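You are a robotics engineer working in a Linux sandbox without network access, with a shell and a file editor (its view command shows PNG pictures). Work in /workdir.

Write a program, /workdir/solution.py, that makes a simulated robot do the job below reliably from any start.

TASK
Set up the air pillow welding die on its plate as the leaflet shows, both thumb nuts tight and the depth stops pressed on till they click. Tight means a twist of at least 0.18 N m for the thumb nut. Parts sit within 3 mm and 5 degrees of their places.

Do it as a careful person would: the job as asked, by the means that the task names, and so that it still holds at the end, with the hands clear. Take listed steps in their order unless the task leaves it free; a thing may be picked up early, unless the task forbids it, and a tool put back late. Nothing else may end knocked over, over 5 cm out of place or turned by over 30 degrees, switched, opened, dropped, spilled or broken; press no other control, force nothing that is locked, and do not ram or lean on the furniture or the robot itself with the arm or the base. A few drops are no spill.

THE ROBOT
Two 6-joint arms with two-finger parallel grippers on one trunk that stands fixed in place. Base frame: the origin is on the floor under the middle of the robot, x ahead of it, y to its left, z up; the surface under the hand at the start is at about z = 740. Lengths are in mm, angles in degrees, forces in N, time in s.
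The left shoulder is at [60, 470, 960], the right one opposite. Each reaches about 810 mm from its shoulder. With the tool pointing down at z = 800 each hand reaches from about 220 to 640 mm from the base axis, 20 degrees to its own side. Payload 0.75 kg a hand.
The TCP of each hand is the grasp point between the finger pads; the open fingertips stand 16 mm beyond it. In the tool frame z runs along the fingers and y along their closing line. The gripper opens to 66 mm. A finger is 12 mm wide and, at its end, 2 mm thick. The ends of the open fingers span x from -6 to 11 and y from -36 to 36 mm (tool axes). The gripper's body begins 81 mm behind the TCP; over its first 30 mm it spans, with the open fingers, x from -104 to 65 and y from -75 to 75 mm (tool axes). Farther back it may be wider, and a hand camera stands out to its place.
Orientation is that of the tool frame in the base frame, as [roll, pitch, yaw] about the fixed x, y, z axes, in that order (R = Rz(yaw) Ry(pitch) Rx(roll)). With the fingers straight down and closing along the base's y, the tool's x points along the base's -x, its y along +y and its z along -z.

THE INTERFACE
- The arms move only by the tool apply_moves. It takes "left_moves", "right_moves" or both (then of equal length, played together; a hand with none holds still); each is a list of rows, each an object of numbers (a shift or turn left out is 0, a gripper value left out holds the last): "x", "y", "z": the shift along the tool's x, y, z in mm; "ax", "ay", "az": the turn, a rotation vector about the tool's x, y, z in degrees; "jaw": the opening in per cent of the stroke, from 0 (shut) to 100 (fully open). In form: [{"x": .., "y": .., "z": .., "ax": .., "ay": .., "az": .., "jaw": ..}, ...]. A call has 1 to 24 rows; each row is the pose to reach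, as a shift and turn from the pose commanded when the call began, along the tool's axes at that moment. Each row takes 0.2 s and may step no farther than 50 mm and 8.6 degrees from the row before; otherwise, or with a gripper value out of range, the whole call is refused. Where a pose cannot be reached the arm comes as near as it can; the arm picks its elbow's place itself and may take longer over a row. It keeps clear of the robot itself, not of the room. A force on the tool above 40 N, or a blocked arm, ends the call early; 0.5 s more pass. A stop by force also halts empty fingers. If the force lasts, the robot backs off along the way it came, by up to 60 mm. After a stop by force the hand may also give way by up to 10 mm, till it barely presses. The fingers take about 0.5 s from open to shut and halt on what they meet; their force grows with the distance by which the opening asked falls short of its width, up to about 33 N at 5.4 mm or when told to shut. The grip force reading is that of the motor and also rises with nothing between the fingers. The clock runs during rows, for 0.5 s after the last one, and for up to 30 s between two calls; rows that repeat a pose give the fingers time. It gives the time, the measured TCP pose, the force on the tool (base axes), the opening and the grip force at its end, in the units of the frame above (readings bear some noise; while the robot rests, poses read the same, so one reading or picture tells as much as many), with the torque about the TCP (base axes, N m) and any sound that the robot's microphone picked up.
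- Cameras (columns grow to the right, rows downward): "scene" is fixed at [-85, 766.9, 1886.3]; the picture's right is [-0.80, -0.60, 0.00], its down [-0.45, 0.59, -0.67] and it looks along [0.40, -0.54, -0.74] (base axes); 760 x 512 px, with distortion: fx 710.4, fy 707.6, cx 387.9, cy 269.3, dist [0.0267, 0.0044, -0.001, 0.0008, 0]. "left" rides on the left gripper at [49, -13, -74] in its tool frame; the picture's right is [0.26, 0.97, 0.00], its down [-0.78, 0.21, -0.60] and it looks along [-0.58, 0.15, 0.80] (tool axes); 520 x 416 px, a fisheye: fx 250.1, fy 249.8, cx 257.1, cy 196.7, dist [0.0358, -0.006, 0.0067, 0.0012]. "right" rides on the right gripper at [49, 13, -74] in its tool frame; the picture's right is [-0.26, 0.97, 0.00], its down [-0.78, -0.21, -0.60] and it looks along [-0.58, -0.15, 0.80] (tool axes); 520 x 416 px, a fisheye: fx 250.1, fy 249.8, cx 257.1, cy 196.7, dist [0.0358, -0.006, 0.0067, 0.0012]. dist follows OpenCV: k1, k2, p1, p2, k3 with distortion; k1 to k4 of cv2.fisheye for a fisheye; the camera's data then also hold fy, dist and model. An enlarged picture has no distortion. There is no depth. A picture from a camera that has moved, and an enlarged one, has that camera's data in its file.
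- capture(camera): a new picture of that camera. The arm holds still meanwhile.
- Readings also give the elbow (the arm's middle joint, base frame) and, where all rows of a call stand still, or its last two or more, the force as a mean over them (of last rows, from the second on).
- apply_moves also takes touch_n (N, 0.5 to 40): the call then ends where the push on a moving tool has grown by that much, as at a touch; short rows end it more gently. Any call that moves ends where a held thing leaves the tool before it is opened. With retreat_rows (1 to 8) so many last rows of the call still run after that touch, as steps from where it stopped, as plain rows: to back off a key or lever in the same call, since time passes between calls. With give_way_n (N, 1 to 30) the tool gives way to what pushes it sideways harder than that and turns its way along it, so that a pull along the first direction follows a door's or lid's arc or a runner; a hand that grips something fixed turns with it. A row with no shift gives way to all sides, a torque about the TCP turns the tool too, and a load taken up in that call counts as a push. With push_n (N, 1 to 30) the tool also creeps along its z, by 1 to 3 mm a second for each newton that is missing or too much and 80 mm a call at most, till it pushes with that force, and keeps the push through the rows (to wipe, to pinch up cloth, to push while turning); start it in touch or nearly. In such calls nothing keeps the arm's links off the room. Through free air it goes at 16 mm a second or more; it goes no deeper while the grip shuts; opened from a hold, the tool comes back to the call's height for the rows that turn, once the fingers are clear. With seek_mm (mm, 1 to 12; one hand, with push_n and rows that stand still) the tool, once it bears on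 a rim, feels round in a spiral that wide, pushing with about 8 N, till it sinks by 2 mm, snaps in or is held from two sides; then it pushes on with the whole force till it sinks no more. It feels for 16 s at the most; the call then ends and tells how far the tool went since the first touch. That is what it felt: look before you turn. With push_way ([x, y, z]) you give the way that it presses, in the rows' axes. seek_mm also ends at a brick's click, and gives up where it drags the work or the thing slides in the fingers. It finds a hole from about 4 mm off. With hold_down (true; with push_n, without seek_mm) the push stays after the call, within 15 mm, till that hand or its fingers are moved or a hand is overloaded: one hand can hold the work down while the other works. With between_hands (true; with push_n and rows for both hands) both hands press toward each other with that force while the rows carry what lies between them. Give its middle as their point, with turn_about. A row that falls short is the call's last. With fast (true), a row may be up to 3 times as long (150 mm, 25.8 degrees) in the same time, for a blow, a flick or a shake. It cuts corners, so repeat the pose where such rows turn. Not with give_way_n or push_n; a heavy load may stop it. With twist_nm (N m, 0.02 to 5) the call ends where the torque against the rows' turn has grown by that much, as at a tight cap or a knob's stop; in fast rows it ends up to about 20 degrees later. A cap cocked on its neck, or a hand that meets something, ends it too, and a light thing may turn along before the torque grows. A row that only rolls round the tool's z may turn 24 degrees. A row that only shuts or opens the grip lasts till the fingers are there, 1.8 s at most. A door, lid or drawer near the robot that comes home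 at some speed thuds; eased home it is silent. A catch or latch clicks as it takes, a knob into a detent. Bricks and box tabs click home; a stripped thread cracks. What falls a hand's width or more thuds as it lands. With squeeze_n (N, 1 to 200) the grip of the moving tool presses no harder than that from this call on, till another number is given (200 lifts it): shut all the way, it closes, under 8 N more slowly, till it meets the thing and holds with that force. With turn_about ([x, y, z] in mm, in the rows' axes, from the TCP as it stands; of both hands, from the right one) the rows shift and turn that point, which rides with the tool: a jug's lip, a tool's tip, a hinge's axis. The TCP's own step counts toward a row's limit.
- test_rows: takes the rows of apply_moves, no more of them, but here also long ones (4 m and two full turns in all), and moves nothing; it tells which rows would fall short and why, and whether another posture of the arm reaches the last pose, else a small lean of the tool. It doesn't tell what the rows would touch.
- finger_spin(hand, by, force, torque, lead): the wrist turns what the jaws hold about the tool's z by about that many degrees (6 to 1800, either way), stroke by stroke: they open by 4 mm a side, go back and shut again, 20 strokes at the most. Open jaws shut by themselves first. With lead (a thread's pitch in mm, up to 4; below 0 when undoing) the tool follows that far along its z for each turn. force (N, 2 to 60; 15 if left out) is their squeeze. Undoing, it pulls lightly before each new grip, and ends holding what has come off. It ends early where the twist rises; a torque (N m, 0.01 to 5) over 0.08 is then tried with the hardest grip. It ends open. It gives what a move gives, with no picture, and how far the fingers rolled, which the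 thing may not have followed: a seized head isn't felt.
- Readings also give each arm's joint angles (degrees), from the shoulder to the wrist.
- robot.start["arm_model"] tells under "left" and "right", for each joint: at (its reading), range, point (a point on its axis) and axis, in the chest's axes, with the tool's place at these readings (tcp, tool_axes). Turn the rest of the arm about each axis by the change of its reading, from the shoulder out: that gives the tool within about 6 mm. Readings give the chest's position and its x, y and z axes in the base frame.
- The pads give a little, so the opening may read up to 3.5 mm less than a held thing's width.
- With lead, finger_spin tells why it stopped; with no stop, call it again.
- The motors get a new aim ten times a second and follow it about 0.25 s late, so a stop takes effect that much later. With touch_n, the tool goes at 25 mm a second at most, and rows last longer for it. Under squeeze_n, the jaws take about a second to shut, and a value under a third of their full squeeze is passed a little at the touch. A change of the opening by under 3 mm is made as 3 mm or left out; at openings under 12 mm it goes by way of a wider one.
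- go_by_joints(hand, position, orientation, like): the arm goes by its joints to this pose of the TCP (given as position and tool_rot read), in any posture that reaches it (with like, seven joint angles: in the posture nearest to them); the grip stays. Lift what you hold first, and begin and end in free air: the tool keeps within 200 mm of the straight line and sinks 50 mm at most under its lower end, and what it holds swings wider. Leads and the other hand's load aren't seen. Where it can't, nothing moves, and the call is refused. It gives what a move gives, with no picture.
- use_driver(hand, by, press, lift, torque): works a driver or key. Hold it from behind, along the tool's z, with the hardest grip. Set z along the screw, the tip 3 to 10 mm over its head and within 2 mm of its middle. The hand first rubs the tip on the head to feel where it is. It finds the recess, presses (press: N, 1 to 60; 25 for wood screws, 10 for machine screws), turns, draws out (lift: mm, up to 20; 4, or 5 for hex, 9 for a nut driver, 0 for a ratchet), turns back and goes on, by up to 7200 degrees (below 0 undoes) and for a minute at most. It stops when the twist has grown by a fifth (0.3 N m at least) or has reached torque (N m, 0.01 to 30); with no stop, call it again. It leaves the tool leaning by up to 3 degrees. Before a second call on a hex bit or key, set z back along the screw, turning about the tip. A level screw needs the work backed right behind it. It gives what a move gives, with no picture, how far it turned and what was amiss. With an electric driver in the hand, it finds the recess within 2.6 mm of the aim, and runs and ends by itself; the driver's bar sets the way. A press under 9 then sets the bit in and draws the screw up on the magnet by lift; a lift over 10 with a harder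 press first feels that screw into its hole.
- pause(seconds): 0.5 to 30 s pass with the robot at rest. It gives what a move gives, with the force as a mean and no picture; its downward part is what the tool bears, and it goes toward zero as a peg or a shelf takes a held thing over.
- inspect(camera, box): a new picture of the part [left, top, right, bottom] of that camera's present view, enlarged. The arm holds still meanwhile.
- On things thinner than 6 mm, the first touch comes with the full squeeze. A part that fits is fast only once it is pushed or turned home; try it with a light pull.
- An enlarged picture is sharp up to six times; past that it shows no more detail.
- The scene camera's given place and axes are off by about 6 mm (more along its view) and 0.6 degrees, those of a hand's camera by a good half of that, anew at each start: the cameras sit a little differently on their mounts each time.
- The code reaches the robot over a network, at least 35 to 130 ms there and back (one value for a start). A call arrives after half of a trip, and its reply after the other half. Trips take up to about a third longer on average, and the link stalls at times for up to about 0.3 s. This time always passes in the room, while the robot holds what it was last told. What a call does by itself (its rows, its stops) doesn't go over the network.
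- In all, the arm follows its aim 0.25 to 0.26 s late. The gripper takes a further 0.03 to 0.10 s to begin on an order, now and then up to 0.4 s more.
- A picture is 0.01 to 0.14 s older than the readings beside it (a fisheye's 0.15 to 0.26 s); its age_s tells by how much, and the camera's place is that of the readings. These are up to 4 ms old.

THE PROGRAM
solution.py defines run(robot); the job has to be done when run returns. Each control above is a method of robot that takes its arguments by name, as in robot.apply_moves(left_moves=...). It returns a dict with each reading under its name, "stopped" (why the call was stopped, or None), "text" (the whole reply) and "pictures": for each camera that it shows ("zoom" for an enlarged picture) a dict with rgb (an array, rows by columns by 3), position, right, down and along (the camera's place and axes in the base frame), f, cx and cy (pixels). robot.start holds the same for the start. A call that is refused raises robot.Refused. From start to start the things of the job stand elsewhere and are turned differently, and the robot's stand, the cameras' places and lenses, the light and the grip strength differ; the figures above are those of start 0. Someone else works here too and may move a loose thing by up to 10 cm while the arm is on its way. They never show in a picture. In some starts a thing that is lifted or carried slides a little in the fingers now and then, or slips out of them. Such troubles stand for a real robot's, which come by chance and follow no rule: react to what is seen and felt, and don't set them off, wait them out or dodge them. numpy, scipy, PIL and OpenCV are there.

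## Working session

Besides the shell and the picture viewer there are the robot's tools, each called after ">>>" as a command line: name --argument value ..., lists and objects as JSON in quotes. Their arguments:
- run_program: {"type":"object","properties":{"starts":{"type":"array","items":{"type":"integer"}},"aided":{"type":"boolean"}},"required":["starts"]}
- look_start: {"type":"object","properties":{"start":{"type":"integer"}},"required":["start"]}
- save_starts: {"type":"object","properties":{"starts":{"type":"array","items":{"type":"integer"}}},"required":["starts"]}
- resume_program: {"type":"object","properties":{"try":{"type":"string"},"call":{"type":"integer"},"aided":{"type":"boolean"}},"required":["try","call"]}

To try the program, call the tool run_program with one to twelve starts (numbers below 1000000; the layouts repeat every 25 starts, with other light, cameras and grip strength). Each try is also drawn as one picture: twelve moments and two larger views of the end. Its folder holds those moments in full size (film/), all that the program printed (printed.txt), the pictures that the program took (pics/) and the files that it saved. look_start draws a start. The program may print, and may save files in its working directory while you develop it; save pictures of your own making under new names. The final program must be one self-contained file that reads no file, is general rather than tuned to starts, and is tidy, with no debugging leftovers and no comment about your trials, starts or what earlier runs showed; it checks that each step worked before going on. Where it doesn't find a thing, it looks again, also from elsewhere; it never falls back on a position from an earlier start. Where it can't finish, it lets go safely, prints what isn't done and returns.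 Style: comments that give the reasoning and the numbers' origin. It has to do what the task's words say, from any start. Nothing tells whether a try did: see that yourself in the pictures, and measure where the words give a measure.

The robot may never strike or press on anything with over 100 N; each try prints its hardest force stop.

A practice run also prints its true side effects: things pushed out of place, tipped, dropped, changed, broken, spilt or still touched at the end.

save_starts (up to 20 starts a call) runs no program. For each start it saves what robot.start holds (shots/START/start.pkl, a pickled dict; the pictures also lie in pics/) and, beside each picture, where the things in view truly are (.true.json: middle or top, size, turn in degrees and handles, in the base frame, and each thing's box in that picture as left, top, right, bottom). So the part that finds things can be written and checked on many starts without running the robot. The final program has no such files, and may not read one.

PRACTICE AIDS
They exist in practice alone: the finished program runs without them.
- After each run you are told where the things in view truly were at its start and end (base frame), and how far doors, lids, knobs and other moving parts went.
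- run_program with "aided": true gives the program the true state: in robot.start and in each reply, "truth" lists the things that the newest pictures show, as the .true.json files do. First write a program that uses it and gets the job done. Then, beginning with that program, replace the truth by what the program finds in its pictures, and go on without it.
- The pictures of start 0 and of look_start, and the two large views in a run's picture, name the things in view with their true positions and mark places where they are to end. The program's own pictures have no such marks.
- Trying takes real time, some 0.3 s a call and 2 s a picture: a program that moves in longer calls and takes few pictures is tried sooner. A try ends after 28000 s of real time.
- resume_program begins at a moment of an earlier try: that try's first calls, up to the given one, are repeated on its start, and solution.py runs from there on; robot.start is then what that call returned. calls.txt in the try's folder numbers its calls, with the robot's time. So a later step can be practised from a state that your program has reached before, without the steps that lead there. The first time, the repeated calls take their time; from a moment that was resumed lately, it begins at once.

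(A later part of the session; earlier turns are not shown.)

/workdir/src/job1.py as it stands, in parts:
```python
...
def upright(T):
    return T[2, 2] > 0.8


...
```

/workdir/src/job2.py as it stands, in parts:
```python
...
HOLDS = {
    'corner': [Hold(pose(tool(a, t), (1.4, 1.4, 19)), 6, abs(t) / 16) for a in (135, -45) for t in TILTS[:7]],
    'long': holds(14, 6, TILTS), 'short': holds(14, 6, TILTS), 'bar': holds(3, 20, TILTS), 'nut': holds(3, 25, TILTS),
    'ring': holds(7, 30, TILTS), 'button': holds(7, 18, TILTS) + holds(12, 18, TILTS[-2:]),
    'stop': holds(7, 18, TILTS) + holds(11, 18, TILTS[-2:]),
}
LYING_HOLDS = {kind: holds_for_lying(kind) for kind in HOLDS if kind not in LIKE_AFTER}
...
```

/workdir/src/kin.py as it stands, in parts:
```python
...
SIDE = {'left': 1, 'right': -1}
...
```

```bash
cd /workdir && cat src/job5.py src/dev.py exp.py mk.sh res.py ln.py
```

```text
# ---------------------------------------------------------------- the job
class Job(Handler):
    def squared(self):
        """The plate's pose, turned so that its x points away from the robot."""
        return self.cal.plate() @ pose(rz(180 * (abs(wrap(self.cal.x[32])) > 90)))

    def lane(self, margin):
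        """The cells that the plate slides over between its own place and the place to work at."""
        mask = np.zeros(Relief.SIZE, np.uint8)
        corners = np.array([[i * (100 + margin), j * (172 + margin), 0] for i in (-1, 1) for j in (-1, 1)])
        cells = np.array(Relief.cells(np.vstack([move(T, corners) for T in (self.cal.plate(), self.home, WORK)])))
        cv2.fillConvexPoly(mask, cv2.convexHull(cells[::-1].T.astype(np.int32)), 1)
        return mask > 0

    def at_work(self):
        return np.linalg.norm(self.cal.plate()[:3, 3] - WORK[:3, 3]) < 25

    def spots(self, kind, relief, rest=np.eye(4)):
        """Poses on the bare mat with room for a part and the fingers, off the way that the plate has to come."""
        taken = (relief.top[24] > TABLE + 1) | ~self.free | self.lane(20) & (not self.at_work())
        room = cv2.distanceTransform((~taken).astype(np.uint8), cv2.DIST_L2, 3) * CELL
        half = move(rest, CLOUDS[kind])[:, 0].max()
        spine = np.linspace([-half, 0, 0], [half, 0, 0], 9)
        grid = [pose(rz(yaw), (x, y, TABLE)) for x in range(280, 680, 20) for y in range(-480, 481, 20)
                for yaw in range(0, LIKE_AFTER.get(kind, 1) if abs(rest[2, 2]) > 0.8 else 360, 45)]
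        return np.array([T @ rest for T in grid if room[Relief.cells(move(T, spine))].min() > 20]).reshape(-1, 4, 4)

    def rest_of(self, kind, T):
        """Of the ways in which a part can lie on the mat, the one nearest to the pose T."""
        if kind in LIKE_AFTER:
            return np.eye(4)
        return min([np.eye(4)] + TOPPLED[kind], key=lambda rest: abs(rest[2, 2] - T[2, 2]))

    def plan(self, part, place):
        """The first carry on the cheapest way to a place, or with no place just aside, rated by the cost of all the way.

        A round part that has toppled is turned up by a quarter turn in each carry; the others are tipped up.
        """
        kind, relief, rest = part.kind, self.relief(part), self.rest_of(part.kind, part.T)
        planner = Planner(self.cal, relief, kind)
        if not upright(part.T) and kind in LIKE_AFTER:
            ways, side, height = planner.tippings(part.T)
            best = best_carry(ways, dict.fromkeys(ways, Way(30)))
            best.side, best.height = side, height
            return best
        takes = planner.takes([(hand, hold) for hand in SIDE for hold in (HOLDS if upright(part.T) else LYING_HOLDS)[kind]], part.T)
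        grips = [(hand, hold) for hand in SIDE for hold in (HOLDS if upright(part.T) else LYING_HOLDS)[kind]]
        if upright(part.T) and place:
            puts = planner.seats(grips, self.cal.plate() @ place.T)
        else:
            puts = planner.anywhere(grips, self.spots(kind, relief, TOPPLED[kind][0] if part.T[2, 2] < -0.8 else np.eye(4)), part.T[:3, 3])
        best = best_carry(takes, puts)
        best.seats = bool(upright(part.T) and place)
        spots = self.spots(kind, relief, rest) if best.cost > 3.5 and takes and puts else []
        if len(spots):
            detour = 2 + np.linalg.norm(spots[:, :3, 3] - part.T[:3, 3], axis=1) / 1000
            bounds = detour + planner.least(takes, spots) + planner.least(puts, spots)
            for i in np.argsort(bounds)[:40]:
                if bounds[i] >= best.cost:
                    break
                first = best_carry(takes, planner.at(takes, spots[i]))
                first.cost += detour[i] + best_carry(planner.at(puts, spots[i]), puts).cost
                first.seats = False
                best = cheapest([best, first])
        best.cost += 30 * (not upright(part.T))
        return best

    def advance(self, parts, place=None):
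        """Does the cheapest thing that brings one of the parts nearer to a place, or aside."""
        carry, part = min(((self.plan(part, place), part) for part in parts), key=lambda pair: pair[0].cost)
        if carry.cost == np.inf:
            raise Trouble(f'no {part.kind} can be got at')
        note('plan', kind=part.kind, cost=carry.cost, hand=carry.hand, tilt=carry.hold.tilt, skew=carry.take.skew, T=part.T, end=carry.end)  # dev
        if carry.end is None:
            self.tip_up(part, carry)
            self.look_for(part)
        elif carry.seats:
            self.rig.clicked = False
            self.put_on(self.take(part, carry), place, carry.end)
            if place.kind != 'stop' and not self.is_seated(self.arms[carry.hand], place):
                place.seat = None
                raise Trouble(f'a {place.kind} does not sit in its place')
        else:
            self.set_down(self.take(part, carry), carry.end)

    def look_for(self, part):
        """Finds a part again close to where it was."""
        self.scan([arm.look() for arm in self.hover_over(move(part.T, CLOUDS[part.kind].mean(0)), 3, 110)], False, False)

    def let_go(self):
        """Sets down what a hand holds, on a free spot of the mat, and lifts the hands clear."""
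        for arm in self.arms.values():
            if arm.load:
                kind, grip, relief = arm.load.kind, (arm.hand, arm.load.hold), self.relief()
                spots = self.spots(kind, relief, self.rest_of(kind, arm.tip @ arm.load.T))
                for way in Planner(self.cal, relief, kind).anywhere([grip], spots, arm.tip[:3, 3]).values():
                    arm.glide([(arm.tip, NO_FORCE), (raised(arm.hand, arm.tip, 35), NO_FORCE)], 8)
                    self.set_down(arm.load, way.T)
            if arm.load or arm.tip[2, 3] < TABLE + HOVER:
                self.release(arm)

    def clear_lane(self):
        lane = self.lane(10)
        for _ in range(8):
            parts = [p for p in self.loose if lane[Relief.cells(move(p.T, CLOUDS[p.kind]))].any()]
            if not parts:
                return
            self.advance(parts)
        raise Trouble('the way of the plate does not get clear')

    def reach_plate(self, contacts, opening):
        self.park()
        for hand, arm in self.arms.items():
            self.follow(arm, lifted(self.squared() @ contacts[hand], HOVER))
            arm.jaws(50)
            if not self.see_plate([arm.look()]):
                raise Trouble('the plate is not where it was')
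            arm.jaws(opening)
            tip = self.squared() @ contacts[hand]
            arm.go(lifted(tip, 14))
            arm.settle(lifted(tip, 10), 1.2, 2)
            arm.step(tip)
            arm.settle(tip, 2, 1, tries=3)

    def slide_plate(self, contacts, target):
        """Slides the plate with both hands, whose goals run 9 mm ahead of the one that lags.

        The arms give way by some 30 mm before the plate moves; small steps keep their height meanwhile.
        """
        start = self.squared()
        way = twist(inv(start) @ target)
        length, done = np.linalg.norm(way[:3]), 0.0
        for _ in range(int(length / 4) + 15):
            for hand, arm in self.arms.items():
                arm.step(start @ untwist(way * min(done + 9, length + 4) / length) @ contacts[hand])
            done = min((inv(start) @ arm.tip - contacts[hand])[:3, 3] @ way[:3] for hand, arm in self.arms.items()) / length
            note('drag', done=done, l=(inv(start) @ self.arms['left'].tip)[:3, 3], r=(inv(start) @ self.arms['right'].tip)[:3, 3], w=[a.width for a in self.arms.values()], f=[self.rig.reading[h + '_wrist_force'][0] for h in SIDE])  # dev
            if done > length - 3:
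                break
        for arm in self.arms.values():
            arm.go(arm.tip)
        self.cal.x[30:] += (twist(start @ untwist(way * done / length)) - twist(start))[[0, 1, 5]]
        self.cal.loosen_plate(10, 4)

    def leave_plate(self):
        for arm in self.arms.values():
            arm.go(lifted(arm.tip, HOVER))
            arm.jaws(66)
        if not all([self.see_plate([arm.look()]) for arm in self.arms.values()]):
            raise Trouble('the plate has not followed the hands')

    def fetch_plate(self):
        """Pinches the plate's near rim and draws the plate to where the hands can work on it."""
        if self.at_work():
            return
        self.clear_lane()
        contacts = {hand: stand(hand, -92, 115, 12, 90) for hand in SIDE}
        self.reach_plate(contacts, 28)
        for arm in self.arms.values():
            arm.jaws(0)
            if abs(arm.width - 16.5) > 3:
                raise Trouble("the fingers have missed the plate's rim")
        self.slide_plate(contacts, WORK)
        for arm in self.arms.values():
            arm.jaws(28)
        self.leave_plate()
        for hand, arm in self.arms.items():
            for look in NEAR_LOOKS:
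                self.travel(arm, stand(hand, *look))
                self.see_plate([arm.look()])
        if not self.at_work():
            raise Trouble('the plate is not within reach yet')

    def return_plate(self):
        """Pushes the plate back to where it stood, with the shut fingertips against its near side."""
        contacts = {hand: stand(hand, -101, 115, 8, 0, 25) for hand in SIDE}
        self.reach_plate({hand: pose(p=(-5, 0, 0)) @ T for hand, T in contacts.items()}, 0)
        self.slide_plate(contacts, self.home @ inv(self.cal.plate()) @ self.squared())
        for arm in self.arms.values():
            arm.step(pose(p=(-8, 0, 0)) @ arm.tip)
        self.leave_plate()

    def fill(self, place):
        """Brings a part to a place, over stops on the mat if no one hold serves all the way, and makes it fast."""
        self.fetch_plate()
        for carries in count():
            parts = [p for p in self.loose if p.kind == place.kind]
            if place.seat is not None:
                break
            if not parts or carries > 8:
                raise Trouble(f'a {place.kind} ' + ('gets no nearer to its place' if parts else 'is not to be found'))
            self.advance(parts, place)
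        if place.kind == 'nut':
            self.screw_down(place)
        if place.kind == 'stop':
            self.press_home(place)
        place.done = True

    def insist(self, step, *arguments, tries=6):
        """Does a step; after any trouble it lets go, looks over the whole table again and starts the step anew."""
        for attempt in range(tries):
            try:
                if attempt:
                    self.let_go()
                    checkpoint(self, f'r{SPY[0].n}')  # dev
                    self.survey()
                return step(*arguments)
            except Trouble as trouble:
                note('trouble', text=str(trouble))  # dev
                print(f'Trouble: {trouble}.')
        raise Trouble(f'{tries} tries have failed')

    def work(self):
        self.calibrate_cameras()
        self.insist(self.survey)
        checkpoint(self, 'survey')  # dev
        for place in self.places:
            self.insist(self.fill, place)
            checkpoint(self, f'p{self.places.index(place)}')  # dev
        self.insist(self.return_plate, tries=1)


def run(robot):
    job = Job(robot)
    try:
        job.work()
    except Trouble as trouble:
        print(f'Giving up: {trouble}.')
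    with suppress(Trouble):
        job.let_go()
        job.park()
    undone = [place.kind for place in job.places if not place.done]
    print('Not done: ' + ', '.join(undone) if undone else 'The die is set up.')

LOG=[]; SPY=[]
class Spy:
    def __init__(s,robot,n=0): s.robot=robot; s.start=robot.start; s.Refused=robot.Refused; s.n=n; LOG.append(('start',{},robot.start)); SPY.append(s)
    def __getattr__(s,n):
        def f(**k):
            try: r=getattr(s.robot,n)(**k)
            except s.Refused as e: LOG.append(('refused',k,str(e))); raise
            s.n+=1; q=dict(r); q['n']=s.n
            if 'pictures' in q: q['pictures']={c:{a:(cv2.imencode('.png',b)[1] if a=='rgb' else b) for a,b in p.items()} for c,p in q['pictures'].items()}
            LOG.append((n,k,q)); return r
        return f
def note(tag,**k): k['call']=SPY[0].n if SPY else 0; LOG.append(('note',tag,k))
def freeze(job):
    import zlib
    rig=job.rig; keep=rig.robot,rig.reading,[a.lens for a in rig.arms.values()]
    rig.robot=None; rig.reading={k:v for k,v in rig.reading.items() if k not in('pictures','truth')}
    for a in rig.arms.values():
        if a.lens is not None: a.lens=dict(a.lens,rgb=np.zeros_like(a.lens['rgb']))
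    import io
    class Pk(pickle.Pickler):
        def persistent_id(s,o): return o.__name__ if isinstance(o,type) and o.__module__==Spy.__module__ and globals().get(o.__name__) is o else None
    f=io.BytesIO(); Pk(f).dump(job)
    b=zlib.compress(f.getvalue()); rig.robot,rig.reading=keep[:2]
    for a,l in zip(rig.arms.values(),keep[2]): a.lens=l
    return b
def thaw(b,robot=None):
    import zlib,io
    class U(pickle.Unpickler):
        def persistent_load(s,n): return globals()[n]
    job=U(io.BytesIO(zlib.decompress(b))).load(); job.rig.robot=robot
    return job
def checkpoint(job,name): note('ck',name=name,state=freeze(job))
whole_job=run
def run(robot):
    import traceback
    try: exp(Spy(robot,RESUME_CALL))
    except Exception: print(traceback.format_exc()[-900:])
    finally: pickle.dump(LOG,open('log.pkl','wb'))
RESUME_CALL=0; STATE=None
def exp(robot): whole_job(robot)
cd /workdir; cat src/kin.py src/vis.py src/core.py $(ls src/job*.py 2>/dev/null) src/dev.py ${1:-exp.py} > solution.py; python -c "import solution"
"""usage: res.py run ckname [exp.py]  -> builds solution.py with embedded state; prints the call to resume at"""
import sys,pickle,glob,base64,os
run,name=sys.argv[1:3]; d=glob.glob(f'/workdir/runs/{run}*')[0]
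L=pickle.load(open(d+'/log.pkl','rb')); ck=[r for n,k,r in L if n=='note' and k=='ck' and r['name']==name][-1]
src=open(sys.argv[3] if len(sys.argv)>3 else '/workdir/exp.py').read()
open('/workdir/_r.py','w').write(f"\nimport base64\nRESUME_CALL={ck['call']}; STATE=base64.b64decode({base64.b64encode(ck['state'])!r})\n"+src)
os.system('sh /workdir/mk.sh _r.py'); print(os.path.basename(d),ck['call'],len(ck['state']))
exec(open('devlib.py').read())
import sys
L=load(sys.argv[1]); tags=sys.argv[2].split(',') if len(sys.argv)>2 and sys.argv[2]!='-' else None
lo,hi=(int(sys.argv[3]),int(sys.argv[4])) if len(sys.argv)>4 else (0,1e9)
def fmt(v):
    if isinstance(v,np.ndarray) and v.shape==(4,4): return str(twist(v).round(1)).replace('  ',' ').replace('  ',' ')
    if isinstance(v,np.ndarray) and v.shape==(6,6): return str(np.sqrt(np.diag(v)).round(2))
    if isinstance(v,np.ndarray) and v.shape==(33,): return str(v[30:].round(1))
    if isinstance(v,bytes): return ''
    if isinstance(v,(float,np.floating)): return '%.2f'%v
    if isinstance(v,(tuple,list)): return '('+' '.join(fmt(x) for x in v)+')'
    if isinstance(v,np.ndarray): return str(v.round(1)).replace('  ',' ').replace('  ',' ')
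    return str(v)
for n,k,r in L:
    if n=='note' and lo<=r['call']<=hi and (k in tags if tags else k!='blob'): print(r['call'],k,' '.join(f'{a}={fmt(b)}' for a,b in r.items() if a!='call'))
    if n=='refused': print('REFUSED',r[:200])
    if n not in('note','refused','start') and r.get('stopped') and lo<=r['n']<=hi: print(r['n'],n,'STOPPED',r['stopped'])
```

```bash
cd /workdir && python - <<'E'
s=open('src/job5.py').read()
a="""        takes = planner.takes([(hand, hold) for hand in SIDE for hold in (HOLDS if upright(part.T) else LYING_HOLDS)[kind]], part.T)
        grips = [(hand, hold) for hand in SIDE for hold in (HOLDS if upright(part.T) else LYING_HOLDS)[kind]]
"""
b="""        grips = [(hand, hold) for hand in SIDE for hold in (HOLDS if upright(part.T) else LYING_HOLDS)[kind]]
        takes = planner.takes(grips, part.T)
"""
assert a in s
open('src/job5.py','w').write(s.replace(a,b))
E
sh mk.sh; df -h /workdir | tail -1; du -sh runs
```

```text
/dev/vda        252G  4.8G   77G   6% /
3.4G	runs
```

>>> run_program --starts '[0,2,3,4,6,7,10,11]'

```text
start 0: the program ran to its end; ended at 1703 s after 1569 calls; force stops 0; side effects: none; picture: runs/032_start0/film.png
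truly, at the start (base frame, mm): die plate middle [555.0, 0.0, 759.0], turned -90.0 degrees; corner rule middle [470.0, 357.0, 757.0], turned -83.0 degrees; corner rule middle [578.0, 342.0, 757.0], turned -13.0 degrees; corner rule middle [389.0, -290.0, 757.0], turned -99.0 degrees; corner rule middle [526.0, -422.0, 757.0], turned 62.0 degrees; long rule middle [526.0, 221.0, 757.0], turned -5.0 degrees; short rule middle [466.0, -229.0, 757.0], turned -1.0 degrees; clamp bar middle [513.0, -283.0, 745.0], turned -97.0 degrees; long rule middle [569.0, 277.0, 757.0], turned -4.0 degrees; short rule middle [639.0, -233.0, 757.0], turned 1.0 degrees; clamp bar middle [527.0, -368.0, 745.0], turned -86.0 degrees; valve ring middle [663.0, 440.0, 753.0], turned -81.0 degrees; quilting button middle [394.0, 428.0, 753.0], turned -82.0 degrees; quilting button middle [745.0, 223.0, 753.0], turned -77.0 degrees; quilting button middle [656.0, -323.0, 753.0], turned -120.0 degrees; thumb nut middle [741.0, 272.0, 747.0], turned -87.0 degrees
truly, at the end (base frame, mm): die plate middle [359.0, 2.0, 759.0], turned -89.0 degrees; corner rule middle [423.0, 125.0, 767.0], turned 1.0 degrees; corner rule middle [290.0, 123.0, 767.0], turned 91.0 degrees; corner rule middle [295.0, -120.0, 767.0], turned -179.0 degrees; corner rule middle [427.0, -118.0, 767.0], turned -89.0 degrees; long rule middle [434.0, 4.0, 767.0], turned 91.0 degrees; short rule middle [360.0, -128.0, 767.0], turned 1.0 degrees; clamp bar middle [359.0, -53.0, 763.0], turned -89.0 degrees; long rule middle [284.0, 2.0, 767.0], turned -89.0 degrees; short rule middle [356.0, 133.0, 767.0], turned 1.0 degrees; clamp bar middle [359.0, 58.0, 763.0], turned -89.0 degrees; valve ring middle [331.0,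 101.0, 771.0], turned 67.0 degrees; quilting button middle [359.0, 3.0, 771.0], turned -125.0 degrees; quilting button middle [317.0, 2.0, 771.0], turned 1.0 degrees; quilting button middle [401.0, 3.0, 771.0], turned -105.0 degrees; thumb nut middle [360.0, -53.0, 775.0], turned -76.0 degrees
Trouble: a pose is out of reach.
Giving up: 1 tries have failed.
The die is set up.

start 2: the program ran to its end; ended at 1836 s after 1696 calls; force stops 5, the hardest at 62 N; side effects: none; picture: runs/032_start2/film.png
truly, at the start (base frame, mm): die plate middle [555.0, 0.0, 759.0], turned -90.0 degrees; corner rule middle [359.0, 232.0, 757.0], turned -67.0 degrees; corner rule middle [577.0, 340.0, 757.0], turned -6.0 degrees; corner rule middle [358.0, -326.0, 757.0], turned -57.0 degrees; corner rule middle [587.0, -414.0, 757.0], turned 59.0 degrees; long rule middle [564.0, 225.0, 757.0], turned 1.0 degrees; short rule middle [450.0, -223.0, 757.0], turned 20.0 degrees; clamp bar middle [596.0, -224.0, 745.0], turned -86.0 degrees; long rule middle [565.0, 292.0, 757.0], turned 2.0 degrees; short rule middle [729.0, -171.0, 757.0], turned -12.0 degrees; clamp bar middle [532.0, -276.0, 745.0], turned -90.0 degrees; valve ring middle [539.0, 429.0, 753.0], turned -98.0 degrees; quilting button middle [450.0, 414.0, 753.0], turned -99.0 degrees; quilting button middle [705.0, 244.0, 753.0], turned -83.0 degrees; quilting button middle [635.0, -311.0, 753.0], turned -58.0 degrees; thumb nut middle [699.0, 315.0, 747.0], turned -95.0 degrees
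truly, at the end (base frame, mm): die plate middle [358.0, -3.0, 759.0], turned -90.0 degrees; corner rule middle [425.0, 119.0, 767.0], turned 0.0 degrees; corner rule middle [292.0, 119.0, 767.0], turned 90.0 degrees; corner rule middle [291.0, -124.0, 767.0], turned 180.0 degrees; corner rule middle [424.0, -124.0, 767.0], turned -90.0 degrees; long rule middle [283.0, -1.0, 767.0], turned -90.0 degrees; short rule middle [357.0, 128.0, 767.0], turned 180.0 degrees; clamp bar middle [358.0, 53.0, 763.0], turned -90.0 degrees; long rule middle [433.0, -1.0, 767.0], turned 90.0 degrees; short rule middle [356.0, -133.0, 767.0], turned 180.0 degrees; clamp bar middle [357.0, -58.0, 763.0], turned -90.0 degrees; valve ring middle [332.0, 97.0, 771.0], turned -171.0 degrees; quilting button middle [358.0, -3.0, 771.0], turned -88.0 degrees; quilting button middle [316.0, -3.0, 771.0], turned 130.0 degrees; quilting button middle [400.0, -2.0, 771.0], turned -20.0 degrees; thumb nut middle [358.0, 52.0, 775.0], turned -34.0 degrees
Trouble: a corner is not where it was.
Trouble: the plate has not followed the hands.
Giving up: 1 tries have failed.
The die is set up.

start 3: the program ran to its end; ended at 1608 s after 1516 calls; force stops 1, the hardest at 55 N; side effects: none; picture: runs/032_start3/film.png
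truly, at the start (base frame, mm): die plate middle [555.0, 0.0, 759.0], turned -90.0 degrees; corner rule middle [364.0, 253.0, 757.0], turned -61.0 degrees; corner rule middle [523.0, 348.0, 757.0], turned -21.0 degrees; corner rule middle [399.0, -345.0, 757.0], turned -111.0 degrees; corner rule middle [522.0, -405.0, 757.0], turned 96.0 degrees; long rule middle [518.0, 225.0, 757.0], turned 8.0 degrees; short rule middle [454.0, -236.0, 757.0], turned -5.0 degrees; clamp bar middle [430.0, -280.0, 745.0], turned -89.0 degrees; long rule middle [559.0, 295.0, 757.0], turned -2.0 degrees; short rule middle [604.0, -219.0, 757.0], turned -3.0 degrees; clamp bar middle [533.0, -328.0, 745.0], turned -99.0 degrees; valve ring middle [622.0, 420.0, 753.0], turned -80.0 degrees; quilting button middle [598.0, 371.0, 753.0], turned -60.0 degrees; quilting button middle [745.0, 258.0, 753.0], turned -77.0 degrees; quilting button middle [656.0, -336.0, 753.0], turned -90.0 degrees; thumb nut middle [742.0, 310.0, 747.0], turned -64.0 degrees
truly, at the end (base frame, mm): die plate middle [360.0, 1.0, 759.0], turned -89.0 degrees; corner rule middle [424.0, 123.0, 767.0], turned 1.0 degrees; corner rule middle [292.0, 122.0, 767.0], turned 91.0 degrees; corner rule middle [295.0, -120.0, 767.0], turned -179.0 degrees; corner rule middle [427.0, -119.0, 767.0], turned -89.0 degrees; long rule middle [284.0, 0.0, 767.0], turned -89.0 degrees; short rule middle [358.0, 132.0, 767.0], turned 1.0 degrees; clamp bar middle [361.0, -53.0, 763.0], turned -89.0 degrees; long rule middle [435.0, 2.0, 767.0], turned 91.0 degrees; short rule middle [361.0, -129.0, 767.0], turned 1.0 degrees; clamp bar middle [359.0, 56.0, 763.0], turned -89.0 degrees; valve ring middle [333.0,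 100.0, 771.0], turned 147.0 degrees; quilting button middle [360.0, 2.0, 771.0], turned 173.0 degrees; quilting button middle [318.0, 1.0, 771.0], turned 125.0 degrees; quilting button middle [402.0, 2.0, 771.0], turned -45.0 degrees; thumb nut middle [360.0, -54.0, 775.0], turned 169.0 degrees
Trouble: a pose is out of reach.
Giving up: 1 tries have failed.
The die is set up.

start 4: the program ran to its end; ended at 1870 s after 1719 calls; force stops 3, the hardest at 47 N; side effects: none; picture: runs/032_start4/film.png
truly, at the start (base frame, mm): die plate middle [555.0, 0.0, 759.0], turned -90.0 degrees; corner rule middle [389.0, 305.0, 757.0], turned -84.0 degrees; corner rule middle [481.0, 351.0, 757.0], turned 10.0 degrees; corner rule middle [464.0, -430.0, 757.0], turned -77.0 degrees; corner rule middle [522.0, -428.0, 757.0], turned 102.0 degrees; long rule middle [556.0, 219.0, 757.0], turned -1.0 degrees; short rule middle [370.0, -106.0, 757.0], turned -19.0 degrees; clamp bar middle [460.0, -255.0, 745.0], turned -80.0 degrees; long rule middle [566.0, 280.0, 757.0], turned 15.0 degrees; short rule middle [724.0, -210.0, 757.0], turned -7.0 degrees; clamp bar middle [492.0, -351.0, 745.0], turned -79.0 degrees; valve ring middle [595.0, 453.0, 753.0], turned -88.0 degrees; quilting button middle [431.0, 426.0, 753.0], turned -100.0 degrees; quilting button middle [705.0, 156.0, 753.0], turned -62.0 degrees; quilting button middle [648.0, -231.0, 753.0], turned -93.0 degrees; thumb nut middle [731.0, 287.0, 747.0], turned -91.0 degrees
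truly, at the end (base frame, mm): die plate middle [338.0, 5.0, 759.0], turned -98.0 degrees; corner rule middle [420.0, 116.0, 767.0], turned -8.0 degrees; corner rule middle [289.0, 134.0, 767.0], turned 82.0 degrees; corner rule middle [255.0, -105.0, 767.0], turned 172.0 degrees; corner rule middle [386.0, -124.0, 767.0], turned -98.0 degrees; long rule middle [263.0, 17.0, 767.0], turned -98.0 degrees; short rule middle [356.0, 134.0, 767.0], turned -8.0 degrees; clamp bar middle [329.0, -50.0, 763.0], turned -98.0 degrees; long rule middle [412.0, -4.0, 767.0], turned -98.0 degrees; short rule middle [319.0, -124.0, 767.0], turned 172.0 degrees; clamp bar middle [346.0, 59.0, 763.0], turned -98.0 degrees; valve ring middle [326.0, 107.0, 771.0], turned -135.0 degrees; quilting button middle [337.0, 5.0, 771.0], turned -36.0 degrees; quilting button middle [296.0, 11.0, 771.0], turned 32.0 degrees; quilting button middle [379.0, -1.0, 771.0], turned -140.0 degrees; thumb nut middle [345.0, 59.0, 775.0], turned -49.0 degrees
Trouble: a corner is not where it was.
Trouble: no nut can be got at.
Trouble: no nut can be got at.
Trouble: a pose is out of reach.
Giving up: 1 tries have failed.
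The die is set up.

start 6: the program ran to its end; ended at 1837 s after 1697 calls; force stops 41, the hardest at 56 N; side effects: none; picture: runs/032_start6/film.png
truly, at the start (base frame, mm): die plate middle [555.0, 0.0, 759.0], turned -90.0 degrees; corner rule middle [410.0, 362.0, 757.0], turned -96.0 degrees; corner rule middle [506.0, 350.0, 757.0], turned -11.0 degrees; corner rule middle [594.0, -447.0, 757.0], turned -90.0 degrees; corner rule middle [451.0, -429.0, 757.0], turned 58.0 degrees; long rule middle [502.0, 234.0, 757.0], turned -8.0 degrees; short rule middle [509.0, -213.0, 757.0], turned -4.0 degrees; clamp bar middle [460.0, -283.0, 745.0], turned -80.0 degrees; long rule middle [554.0, 294.0, 757.0], turned 5.0 degrees; short rule middle [641.0, -232.0, 757.0], turned 2.0 degrees; clamp bar middle [435.0, -345.0, 745.0], turned -81.0 degrees; valve ring middle [579.0, 350.0, 753.0], turned -113.0 degrees; quilting button middle [348.0, 329.0, 753.0], turned -123.0 degrees; quilting button middle [631.0, 227.0, 753.0], turned -88.0 degrees; quilting button middle [557.0, -351.0, 753.0], turned -126.0 degrees; thumb nut middle [688.0, 169.0, 747.0], turned -84.0 degrees
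truly, at the end (base frame, mm): die plate middle [356.0, 2.0, 759.0], turned -90.0 degrees; corner rule middle [422.0, 124.0, 767.0], turned 0.0 degrees; corner rule middle [290.0, 123.0, 767.0], turned 90.0 degrees; corner rule middle [291.0, -119.0, 767.0], turned 179.0 degrees; corner rule middle [423.0, -119.0, 767.0], turned -89.0 degrees; long rule middle [431.0, 3.0, 767.0], turned 90.0 degrees; short rule middle [356.0, -128.0, 767.0], turned 0.0 degrees; clamp bar middle [356.0, 58.0, 763.0], turned -90.0 degrees; long rule middle [281.0, 1.0, 767.0], turned -89.0 degrees; short rule middle [355.0, 132.0, 767.0], turned 0.0 degrees; clamp bar middle [356.0, -53.0, 763.0], turned -90.0 degrees; valve ring middle [329.0, 101.0, 771.0], turned 166.0 degrees; quilting button middle [357.0, 2.0, 771.0], turned 170.0 degrees; quilting button middle [314.0, 2.0, 771.0], turned 98.0 degrees; quilting button middle [398.0, 2.0, 771.0], turned -40.0 degrees; thumb nut middle [356.0, 57.0, 775.0], turned -8.0 degrees
Trouble: a button has slipped out of the fingers.
Trouble: a button has slipped out of the fingers.
The die is set up.

start 7: the program ran to its end; ended at 1572 s after 1412 calls; force stops 0; side effects: none; picture: runs/032_start7/film.png
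truly, at the start (base frame, mm): die plate middle [555.0, 0.0, 759.0], turned -90.0 degrees; corner rule middle [430.0, 360.0, 757.0], turned -71.0 degrees; corner rule middle [514.0, 365.0, 757.0], turned -3.0 degrees; corner rule middle [383.0, -406.0, 757.0], turned -109.0 degrees; corner rule middle [644.0, -427.0, 757.0], turned 111.0 degrees; long rule middle [500.0, 242.0, 757.0], turned -5.0 degrees; short rule middle [398.0, -228.0, 757.0], turned -23.0 degrees; clamp bar middle [505.0, -281.0, 745.0], turned -92.0 degrees; long rule middle [573.0, 302.0, 757.0], turned 3.0 degrees; short rule middle [604.0, -206.0, 757.0], turned 7.0 degrees; clamp bar middle [448.0, -345.0, 745.0], turned -88.0 degrees; valve ring middle [626.0, 427.0, 753.0], turned -122.0 degrees; quilting button middle [346.0, 277.0, 753.0], turned -76.0 degrees; quilting button middle [647.0, 224.0, 753.0], turned -128.0 degrees; quilting button middle [657.0, -336.0, 753.0], turned -68.0 degrees; thumb nut middle [728.0, 279.0, 747.0], turned -64.0 degrees
truly, at the end (base frame, mm): die plate middle [358.0, -2.0, 759.0], turned -90.0 degrees; corner rule middle [424.0, 120.0, 767.0], turned 0.0 degrees; corner rule middle [291.0, 119.0, 767.0], turned 90.0 degrees; corner rule middle [293.0, -124.0, 767.0], turned -180.0 degrees; corner rule middle [425.0, -123.0, 767.0], turned -90.0 degrees; long rule middle [433.0, -1.0, 767.0], turned 90.0 degrees; short rule middle [357.0, 128.0, 767.0], turned -180.0 degrees; clamp bar middle [359.0, -57.0, 763.0], turned -90.0 degrees; long rule middle [283.0, -1.0, 767.0], turned -90.0 degrees; short rule middle [358.0, -132.0, 767.0], turned 0.0 degrees; clamp bar middle [358.0, 53.0, 763.0], turned -90.0 degrees; valve ring middle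 [332.0, 97.0, 771.0], turned 63.0 degrees; quilting button middle [358.0, -2.0, 771.0], turned -170.0 degrees; quilting button middle [316.0, -2.0, 771.0], turned 68.0 degrees; quilting button middle [400.0, -2.0, 771.0], turned -105.0 degrees; thumb nut middle [358.0, 53.0, 775.0], turned -14.0 degrees
Trouble: a short has slipped out of the fingers.
Trouble: a nut does not sit in its place.
Trouble: no nut can be got at.
Trouble: a nut does not sit in its place.
Trouble: a nut is not to be found.
Trouble: a nut is not to be found.
Trouble: a nut is not to be found.
Trouble: a nut is not to be found.
Giving up: 6 tries have failed.
Not done: nut, stop, stop

start 10: the program ran to its end; ended at 1858 s after 1733 calls; force stops 2, the hardest at 60 N; side effects: none; picture: runs/032_start10/film.png
truly, at the start (base frame, mm): die plate middle [555.0, 0.0, 759.0], turned -90.0 degrees; corner rule middle [453.0, 346.0, 757.0], turned -106.0 degrees; corner rule middle [543.0, 356.0, 757.0], turned -15.0 degrees; corner rule middle [366.0, -298.0, 757.0], turned -72.0 degrees; corner rule middle [583.0, -409.0, 757.0], turned 82.0 degrees; long rule middle [468.0, 252.0, 757.0], turned 0.0 degrees; short rule middle [410.0, -200.0, 757.0], turned -1.0 degrees; clamp bar middle [542.0, -274.0, 745.0], turned -88.0 degrees; long rule middle [535.0, 291.0, 757.0], turned -4.0 degrees; short rule middle [568.0, -211.0, 757.0], turned -12.0 degrees; clamp bar middle [538.0, -314.0, 745.0], turned -90.0 degrees; valve ring middle [542.0, 429.0, 753.0], turned -62.0 degrees; quilting button middle [391.0, 303.0, 753.0], turned -76.0 degrees; quilting button middle [725.0, 216.0, 753.0], turned -89.0 degrees; quilting button middle [758.0, -252.0, 753.0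], turned -96.0 degrees; thumb nut middle [704.0, 275.0, 747.0], turned -80.0 degrees
truly, at the end (base frame, mm): die plate middle [355.0, -3.0, 759.0], turned -89.0 degrees; corner rule middle [287.0, 117.0, 767.0], turned 91.0 degrees; corner rule middle [420.0, 119.0, 767.0], turned 1.0 degrees; corner rule middle [290.0, -125.0, 767.0], turned -179.0 degrees; corner rule middle [423.0, -123.0, 767.0], turned -89.0 degrees; long rule middle [280.0, -3.0, 767.0], turned -89.0 degrees; short rule middle [355.0, -134.0, 767.0], turned 1.0 degrees; clamp bar middle [355.0, -59.0, 763.0], turned -89.0 degrees; long rule middle [430.0, -1.0, 767.0], turned 91.0 degrees; short rule middle [353.0, 127.0, 767.0], turned 1.0 degrees; clamp bar middle [354.0, 51.0, 763.0], turned -89.0 degrees; valve ring middle [328.0, 96.0, 771.0], turned -104.0 degrees; quilting button middle [355.0, -3.0, 771.0], turned 19.0 degrees; quilting button middle [398.0, -3.0, 771.0], turned 67.0 degrees; quilting button middle [314.0, -4.0, 771.0], turned 87.0 degrees; depth stop middle [403.0, 154.0, 770.0], turned 162.0 degrees
Trouble: the fingers have missed a corner.
Trouble: a nut does not go in.
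Trouble: a pose is out of reach.
Giving up: 1 tries have failed.
The die is set up.

start 11: the program ran to its end; ended at 1212 s after 1111 calls; force stops 0; side effects: none; picture: runs/032_start11/film.png
truly, at the start (base frame, mm): die plate middle [555.0, 0.0, 759.0], turned -90.0 degrees; corner rule middle [485.0, 366.0, 757.0], turned -74.0 degrees; corner rule middle [557.0, 344.0, 757.0], turned -3.0 degrees; corner rule middle [398.0, -353.0, 757.0], turned -100.0 degrees; corner rule middle [498.0, -429.0, 757.0], turned 102.0 degrees; long rule middle [557.0, 218.0, 757.0], turned -1.0 degrees; short rule middle [504.0, -207.0, 757.0], turned 0.0 degrees; clamp bar middle [448.0, -261.0, 745.0], turned -81.0 degrees; long rule middle [503.0, 296.0, 757.0], turned 2.0 degrees; short rule middle [664.0, -235.0, 757.0], turned 15.0 degrees; clamp bar middle [512.0, -335.0, 745.0], turned -86.0 degrees; valve ring middle [565.0, 413.0, 753.0], turned -74.0 degrees; quilting button middle [382.0, 389.0, 753.0], turned -68.0 degrees; quilting button middle [748.0, 224.0, 753.0], turned -109.0 degrees; quilting button middle [634.0, -303.0, 753.0], turned -115.0 degrees; thumb nut middle [765.0, 302.0, 747.0], turned -92.0 degrees
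truly, at the end (base frame, mm): die plate middle [355.0, 1.0, 759.0], turned -90.0 degrees; corner rule middle [288.0, 122.0, 767.0], turned 90.0 degrees; corner rule middle [421.0, 123.0, 767.0], turned 0.0 degrees; corner rule middle [422.0, -120.0, 767.0], turned -90.0 degrees; corner rule middle [290.0, -121.0, 767.0], turned -180.0 degrees; long rule middle [280.0, 2.0, 767.0], turned -90.0 degrees; short rule middle [355.0, -129.0, 767.0], turned 0.0 degrees; clamp bar middle [419.0, -156.0, 763.0], turned -85.0 degrees; long rule middle [430.0, 2.0, 767.0], turned 90.0 degrees; short rule middle [353.0, 131.0, 767.0], turned 0.0 degrees; clamp bar middle [355.0, 56.0, 763.0], turned -90.0 degrees; valve ring middle [328.0, 100.0, 771.0], turned 124.0 degrees; quilting button middle [355.0, 1.0, 771.0], turned -112.0 degrees; quilting button middle [313.0, 1.0, 771.0], turned -86.0 degrees; quilting button middle [397.0, 1.0, 771.0], turned -112.0 degrees; thumb nut middle [765.0, 302.0, 747.0], turned -92.0 degrees
Trouble: a bar has slipped out of the fingers.
Trouble: no bar can be got at.
Trouble: no bar can be got at.
Trouble: no bar can be got at.
Trouble: no bar can be got at.
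Trouble: no bar can be got at.
Giving up: 6 tries have failed.
Not done: bar, nut, nut, stop, stop
```

View /workdir/runs/032_start0/film.png

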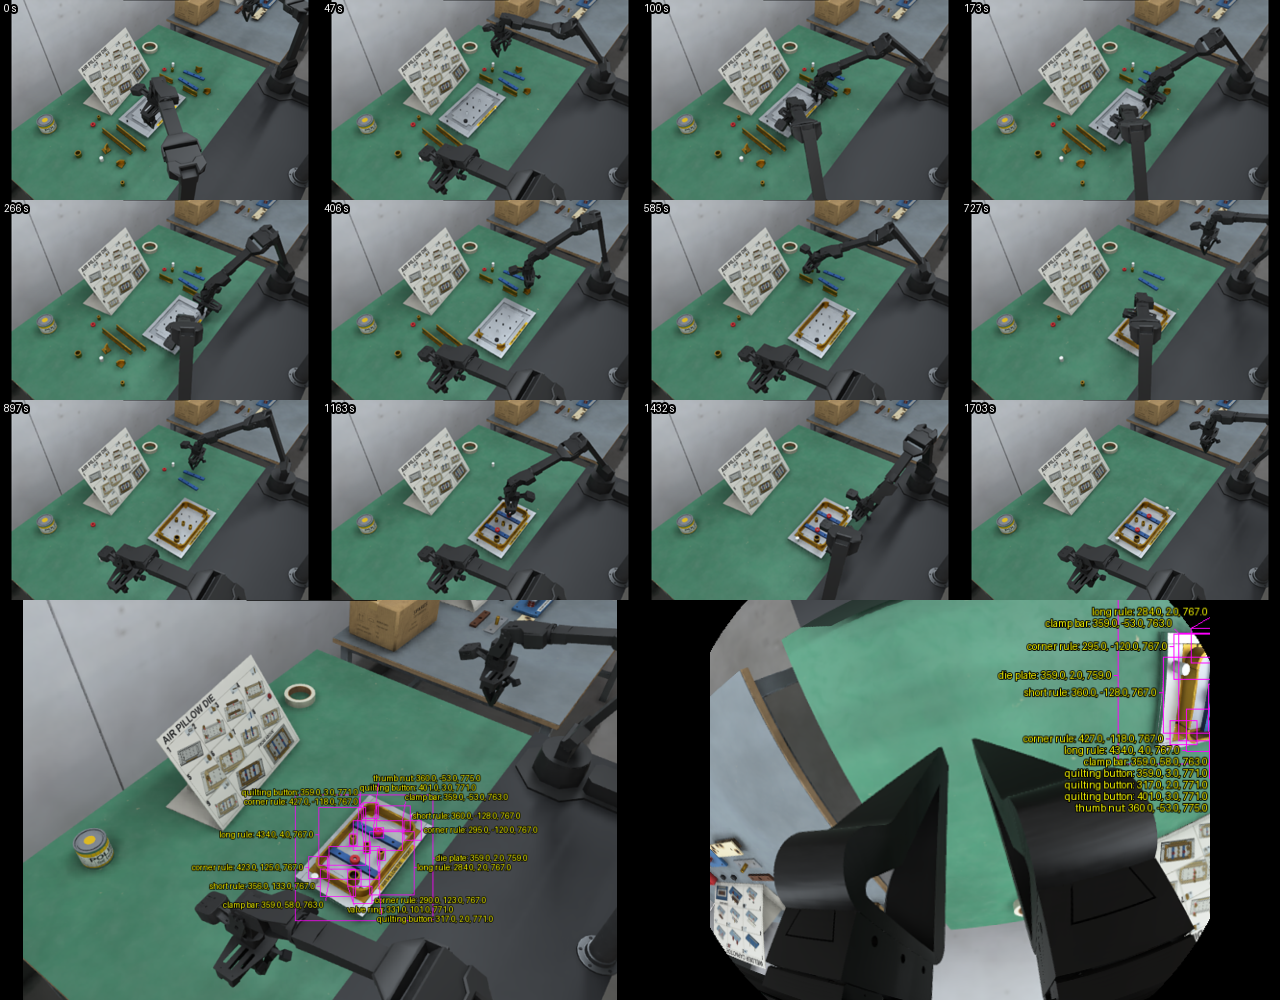

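```bash
cd /workdir; for s in 0 2 3 4 6 10; do echo == $s; python ln.py 032_start$s press,tighten | grep -v REFUSED | cut -c1-170 | tail -22; done 2>&1 | head -130
```

```text
== 0
953 apply_moves STOPPED stopped in row 12 (left hand): the torque grew by the amount asked; the commanded pose is now the measured one
966 tighten friction=0.12 felt=(0.29 0.34 0.42) w=24.40
1044 apply_moves STOPPED stopped in row 13 (right hand): the torque grew by the amount asked; the commanded pose is now the measured one
1061 tighten friction=0.12 felt=(0.08 0.15 0.17 0.30 0.39) w=24.30
1109 press force=12 d=[-0.1 0.9 0.1] f=(2.80 -1.30 13.80) heard=False
1110 press force=16 d=[-0.7 1.1 -1.2] f=(2.90 -2.50 18.80) heard=True
1154 press force=12 d=[-0. -2. 0.7] f=(0.90 -0.60 14.50) heard=False
1155 press force=16 d=[-0.6 -1.8 -0.1] f=(4.20 4.40 17.50) heard=True
1434 go_by_joints STOPPED stopped (right hand): the arm was blocked (hand on the robot's body); the commanded pose is now the measured one
== 2
978 apply_moves STOPPED stopped in row 13 (left hand): the torque grew by the amount asked; the commanded pose is now the measured one
991 tighten friction=0.09 felt=(0.23 0.31 0.47) w=24.10
1080 apply_moves STOPPED stopped in row 14 (right hand): the torque grew by the amount asked; the commanded pose is now the measured one
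1095 tighten friction=0.12 felt=(0.20 0.32 0.32) w=24.40
1139 press force=12 d=[-1.7 0.8 0.5] f=(5.30 -4.10 13.40) heard=False
1140 press force=16 d=[-1.7 0.9 0.4] f=(4.90 -4.20 17.30) heard=False
1141 press force=20 d=[-1.7 0.9 0.3] f=(1.40 -2.00 23.10) heard=False
1142 press force=24 d=[-2.1 0.5 -0.7] f=(2.20 -2.20 28.70) heard=True
1182 press force=12 d=[-0.4 -1. 1.3] f=(2.80 2.70 13.40) heard=False
1183 press force=16 d=[-0.9 -1.5 1.1] f=(3.10 3.60 17.80) heard=False
1184 press force=20 d=[-0.8 -1.4 0.2] f=(1.30 0.60 25.00) heard=True
1448 go_by_joints STOPPED stopped (left hand): the force on the tool passed its limit at 40 N (the readings are from after the stop); the commanded pose is now the measur
1466 apply_moves STOPPED stopped in row 6 (right hand): the force on the tool passed its limit at 40 N (the readings are from after the stop) (hand on the other arm); the
1470 apply_moves STOPPED stopped in row 5 (right hand): the force on the tool passed its limit at 62 N (the readings are from after the stop) (hand on the other arm); the
1474 apply_moves STOPPED stopped in row 4 (right hand): the force on the tool passed its limit at 53 N (the readings are from after the stop) (hand on the other arm); the
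1478 apply_moves STOPPED stopped in row 5 (right hand): the force on the tool passed its limit at 55 N (the readings are from after the stop) (hand on the other arm); the
1525 go_by_joints STOPPED stopped (right hand): the arm was blocked (hand on the robot's body); the commanded pose is now the measured one
1528 go_by_joints STOPPED stopped (right hand): the arm was blocked (hand on the robot's body); the commanded pose is now the measured one
== 3
1349 apply_moves STOPPED stopped in row 6 (left hand): the arm was blocked; the commanded pose is now the measured one
1351 go_by_joints STOPPED stopped (right hand): the arm was blocked (hand on the robot's body); the commanded pose is now the measured one
1353 apply_moves STOPPED stopped in row 5 (left hand): the arm was blocked (hand on something outside); the commanded pose is now the measured one
1355 go_by_joints STOPPED stopped (right hand): the arm was blocked (hand on the robot's body); the commanded pose is now the measured one
1357 apply_moves STOPPED stopped in row 5 (left hand): the arm was blocked (hand on something outside); the commanded pose is now the measured one
1359 go_by_joints STOPPED stopped (right hand): the arm was blocked (hand on the robot's body); the commanded pose is now the measured one
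1361 apply_moves STOPPED stopped in row 5 (left hand): the arm was blocked (hand on something outside); the commanded pose is now the measured one
1365 apply_moves STOPPED stopped in row 4 (left hand): the arm was blocked (hand on something outside); the commanded pose is now the measured one
1367 go_by_joints STOPPED stopped (right hand): the arm was blocked (hand on the robot's body); the commanded pose is now the measured one
1369 apply_moves STOPPED stopped in row 17 (left hand): the arm was blocked (hand on something outside); the commanded pose is now the measured one
1371 go_by_joints STOPPED stopped (right hand): the arm was blocked (hand on the robot's body); the commanded pose is now the measured one
1373 apply_moves STOPPED stopped in row 3 (left hand): the arm was blocked (hand on something outside); the commanded pose is now the measured one
1378 pause STOPPED stopped (left hand): the arm was blocked (hand on something outside); the commanded pose is now the measured one
1379 go_by_joints STOPPED stopped (right hand): the arm was blocked (hand on the robot's body); the commanded pose is now the measured one
1382 pause STOPPED stopped (left hand): the arm was blocked (hand on something outside); the commanded pose is now the measured one
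1383 go_by_joints STOPPED stopped (right hand): the arm was blocked (hand on the robot's body); the commanded pose is now the measured one
1386 pause STOPPED stopped (left hand): the arm was blocked (hand on something outside); the commanded pose is now the measured one
1387 go_by_joints STOPPED stopped (right hand): the arm was blocked (hand on the robot's body); the commanded pose is now the measured one
1391 go_by_joints STOPPED stopped (right hand): the arm was blocked (hand on the robot's body); the commanded pose is now the measured one
1399 go_by_joints STOPPED stopped (right hand): the arm was blocked (hand on the robot's body); the commanded pose is now the measured one
1403 go_by_joints STOPPED stopped (right hand): the arm was blocked (hand on the robot's body); the commanded pose is now the measured one
1407 go_by_joints STOPPED stopped (right hand): the arm was blocked (hand on the robot's body); the commanded pose is now the measured one
== 4
1501 go_by_joints STOPPED stopped (left hand): the arm was blocked (hand on the robot's body); the commanded pose is now the measured one
1505 go_by_joints STOPPED stopped (left hand): the arm was blocked (hand on the robot's body); the commanded pose is now the measured one
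1513 go_by_joints STOPPED stopped (left hand): the arm was blocked (hand on the robot's body); the commanded pose is now the measured one
1517 go_by_joints STOPPED stopped (left hand): the arm was blocked (hand on the robot's body); the commanded pose is now the measured one
1521 go_by_joints STOPPED stopped (left hand): the arm was blocked (hand on the robot's body); the commanded pose is now the measured one
1525 go_by_joints STOPPED stopped (left hand): the arm was blocked (hand on the robot's body); the commanded pose is now the measured one
1529 go_by_joints STOPPED stopped (left hand): the arm was blocked (hand on the robot's body); the commanded pose is now the measured one
1533 go_by_joints STOPPED stopped (left hand): the arm was blocked (hand on the robot's body); the commanded pose is now the measured one
1537 go_by_joints STOPPED stopped (left hand): the arm was blocked (hand on the robot's body); the commanded pose is now the measured one
1545 go_by_joints STOPPED stopped (left hand): the arm was blocked (hand on the robot's body); the commanded pose is now the measured one
1549 go_by_joints STOPPED stopped (left hand): the arm was blocked (hand on the robot's body); the commanded pose is now the measured one
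1553 go_by_joints STOPPED stopped (left hand): the arm was blocked (hand on the robot's body); the commanded pose is now the measured one
1557 go_by_joints STOPPED stopped (left hand): the arm was blocked (hand on the robot's body); the commanded pose is now the measured one
1561 go_by_joints STOPPED stopped (left hand): the arm was blocked (hand on the robot's body); the commanded pose is now the measured one
1576 apply_moves STOPPED stopped in row 2 (right hand): the force on the tool passed its limit at 40 N (the readings are from after the stop); the commanded pose is now t
1578 apply_moves STOPPED stopped in row 9 (right hand): the arm was blocked (hand on something outside); the commanded pose is now the measured one
1582 apply_moves STOPPED stopped in row 4 (right hand): the arm was blocked (hand on something outside); the commanded pose is now the measured one
1586 apply_moves STOPPED stopped in row 4 (right hand): the arm was blocked (hand on something outside); the commanded pose is now the measured one
1590 apply_moves STOPPED stopped in row 6 (right hand): the arm was blocked (hand on something outside); the commanded pose is now the measured one
1594 apply_moves STOPPED stopped in row 11 (right hand): the arm was blocked (hand on something outside); the commanded pose is now the measured one
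1615 go_by_joints STOPPED stopped (right hand): the force on the tool passed its limit at 47 N (the readings are from after the stop); the commanded pose is now the measu
1624 go_by_joints STOPPED stopped (right hand): the force on the tool passed its limit at 45 N (the readings are from after the stop); the commanded pose is now the measu
== 6
1552 apply_moves STOPPED stopped in row 2 (left hand): the force on the tool passed its limit at 42 N (the readings are from after the stop); the commanded pose is now th
1554 go_by_joints STOPPED stopped (right hand): the force on the tool passed its limit at 44 N (the readings are from after the stop) (hand on the robot's body); the comm
1556 apply_moves STOPPED stopped in row 2 (left hand): the force on the tool passed its limit at 41 N (the readings are from after the stop); the commanded pose is now th
1558 go_by_joints STOPPED stopped (right hand): the force on the tool passed its limit at 43 N (the readings are from after the stop) (hand on the robot's body); the comm
1560 apply_moves STOPPED stopped in row 2 (left hand): the force on the tool passed its limit at 40 N (the readings are from after the stop); the commanded pose is now th
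1562 go_by_joints STOPPED stopped (right hand): the force on the tool passed its limit at 46 N (the readings are from after the stop) (hand on the robot's body); the comm
1566 go_by_joints STOPPED stopped (right hand): the force on the tool passed its limit at 41 N (the readings are from after the stop) (hand on the robot's body); the comm
1568 apply_moves STOPPED stopped in row 2 (left hand): the force on the tool passed its limit at 43 N (the readings are from after the stop); the commanded pose is now th
1572 go_by_joints STOPPED stopped (left hand): the force on the tool passed its limit at 56 N (the readings are from after the stop); the commanded pose is now the measur
1574 go_by_joints STOPPED stopped (right hand): the force on the tool passed its limit at 40 N (the readings are from after the stop); the commanded pose is now the measu
1576 go_by_joints STOPPED stopped (left hand): the force on the tool passed its limit at 55 N (the readings are from after the stop); the commanded pose is now the measur
1580 go_by_joints STOPPED stopped (left hand): the force on the tool passed its limit at 54 N (the readings are from after the stop); the commanded pose is now the measur
1584 go_by_joints STOPPED stopped (left hand): the force on the tool passed its limit at 51 N (the readings are from after the stop); the commanded pose is now the measur
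1586 go_by_joints STOPPED stopped (right hand): the force on the tool passed its limit at 52 N (the readings are from after the stop); the commanded pose is now the measu
1588 go_by_joints STOPPED stopped (left hand): the force on the tool passed its limit at 53 N (the readings are from after the stop); the commanded pose is now the measur
1592 go_by_joints STOPPED stopped (left hand): the force on the tool passed its limit at 52 N (the readings are from after the stop); the commanded pose is now the measur
1596 go_by_joints STOPPED stopped (left hand): the force on the tool passed its limit at 51 N (the readings are from after the stop); the commanded pose is now the measur
1598 go_by_joints STOPPED stopped (right hand): the force on the tool passed its limit at 46 N (the readings are from after the stop); the commanded pose is now the measu
1600 go_by_joints STOPPED stopped (left hand): the force on the tool passed its limit at 51 N (the readings are from after the stop); the commanded pose is now the measur
1604 go_by_joints STOPPED stopped (left hand): the force on the tool passed its limit at 54 N (the readings are from after the stop); the commanded pose is now the measur
1608 go_by_joints STOPPED stopped (left hand): the force on the tool passed its limit at 50 N (the readings are from after the stop); the commanded pose is now the measur
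1610 go_by_joints STOPPED stopped (right hand): the force on the tool passed its limit at 46 N (the readings are from after the stop); the commanded pose is now the measu
== 10
996 apply_moves STOPPED stopped in row 14 (left hand): the torque grew by the amount asked; the commanded pose is now the measured one
1010 tighten friction=0.09 felt=(0.45 0.55) w=24.20
1219 apply_moves STOPPED stopped in row 13 (right hand): the torque grew by the amount asked; the commanded pose is now the measured one
1231 tighten friction=0.12 felt=(0.54 0.55) w=24.20
1277 press force=12 d=[-0.7 1.7 0.1] f=(-2.90 2.80 13.20) heard=False
1278 press force=16 d=[-0.6 1.9 0. ] f=(-0.30 0.50 19.20) heard=False
1279 press force=20 d=[-0.4 1.8 0. ] f=(-1.70 0.40 24.60) heard=False
1280 press force=24 d=[-0.5 1.5 -1. ] f=(0.20 -0.10 30.00) heard=True
1321 press force=12 d=[ 0.1 -0.3 1.1] f=(0.20 -1.20 17.60) heard=False
1322 press force=16 d=[-0.3 -0.6 -0.1] f=(-0.10 0.80 18.20) heard=True
1588 go_by_joints STOPPED stopped (left hand): the force on the tool passed its limit at 60 N (the readings are from after the stop); the commanded pose is now the measur
1592 go_by_joints STOPPED stopped (left hand): the force on the tool passed its limit at 40 N (the readings are from after the stop) (hand on the robot's body); the comma
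```

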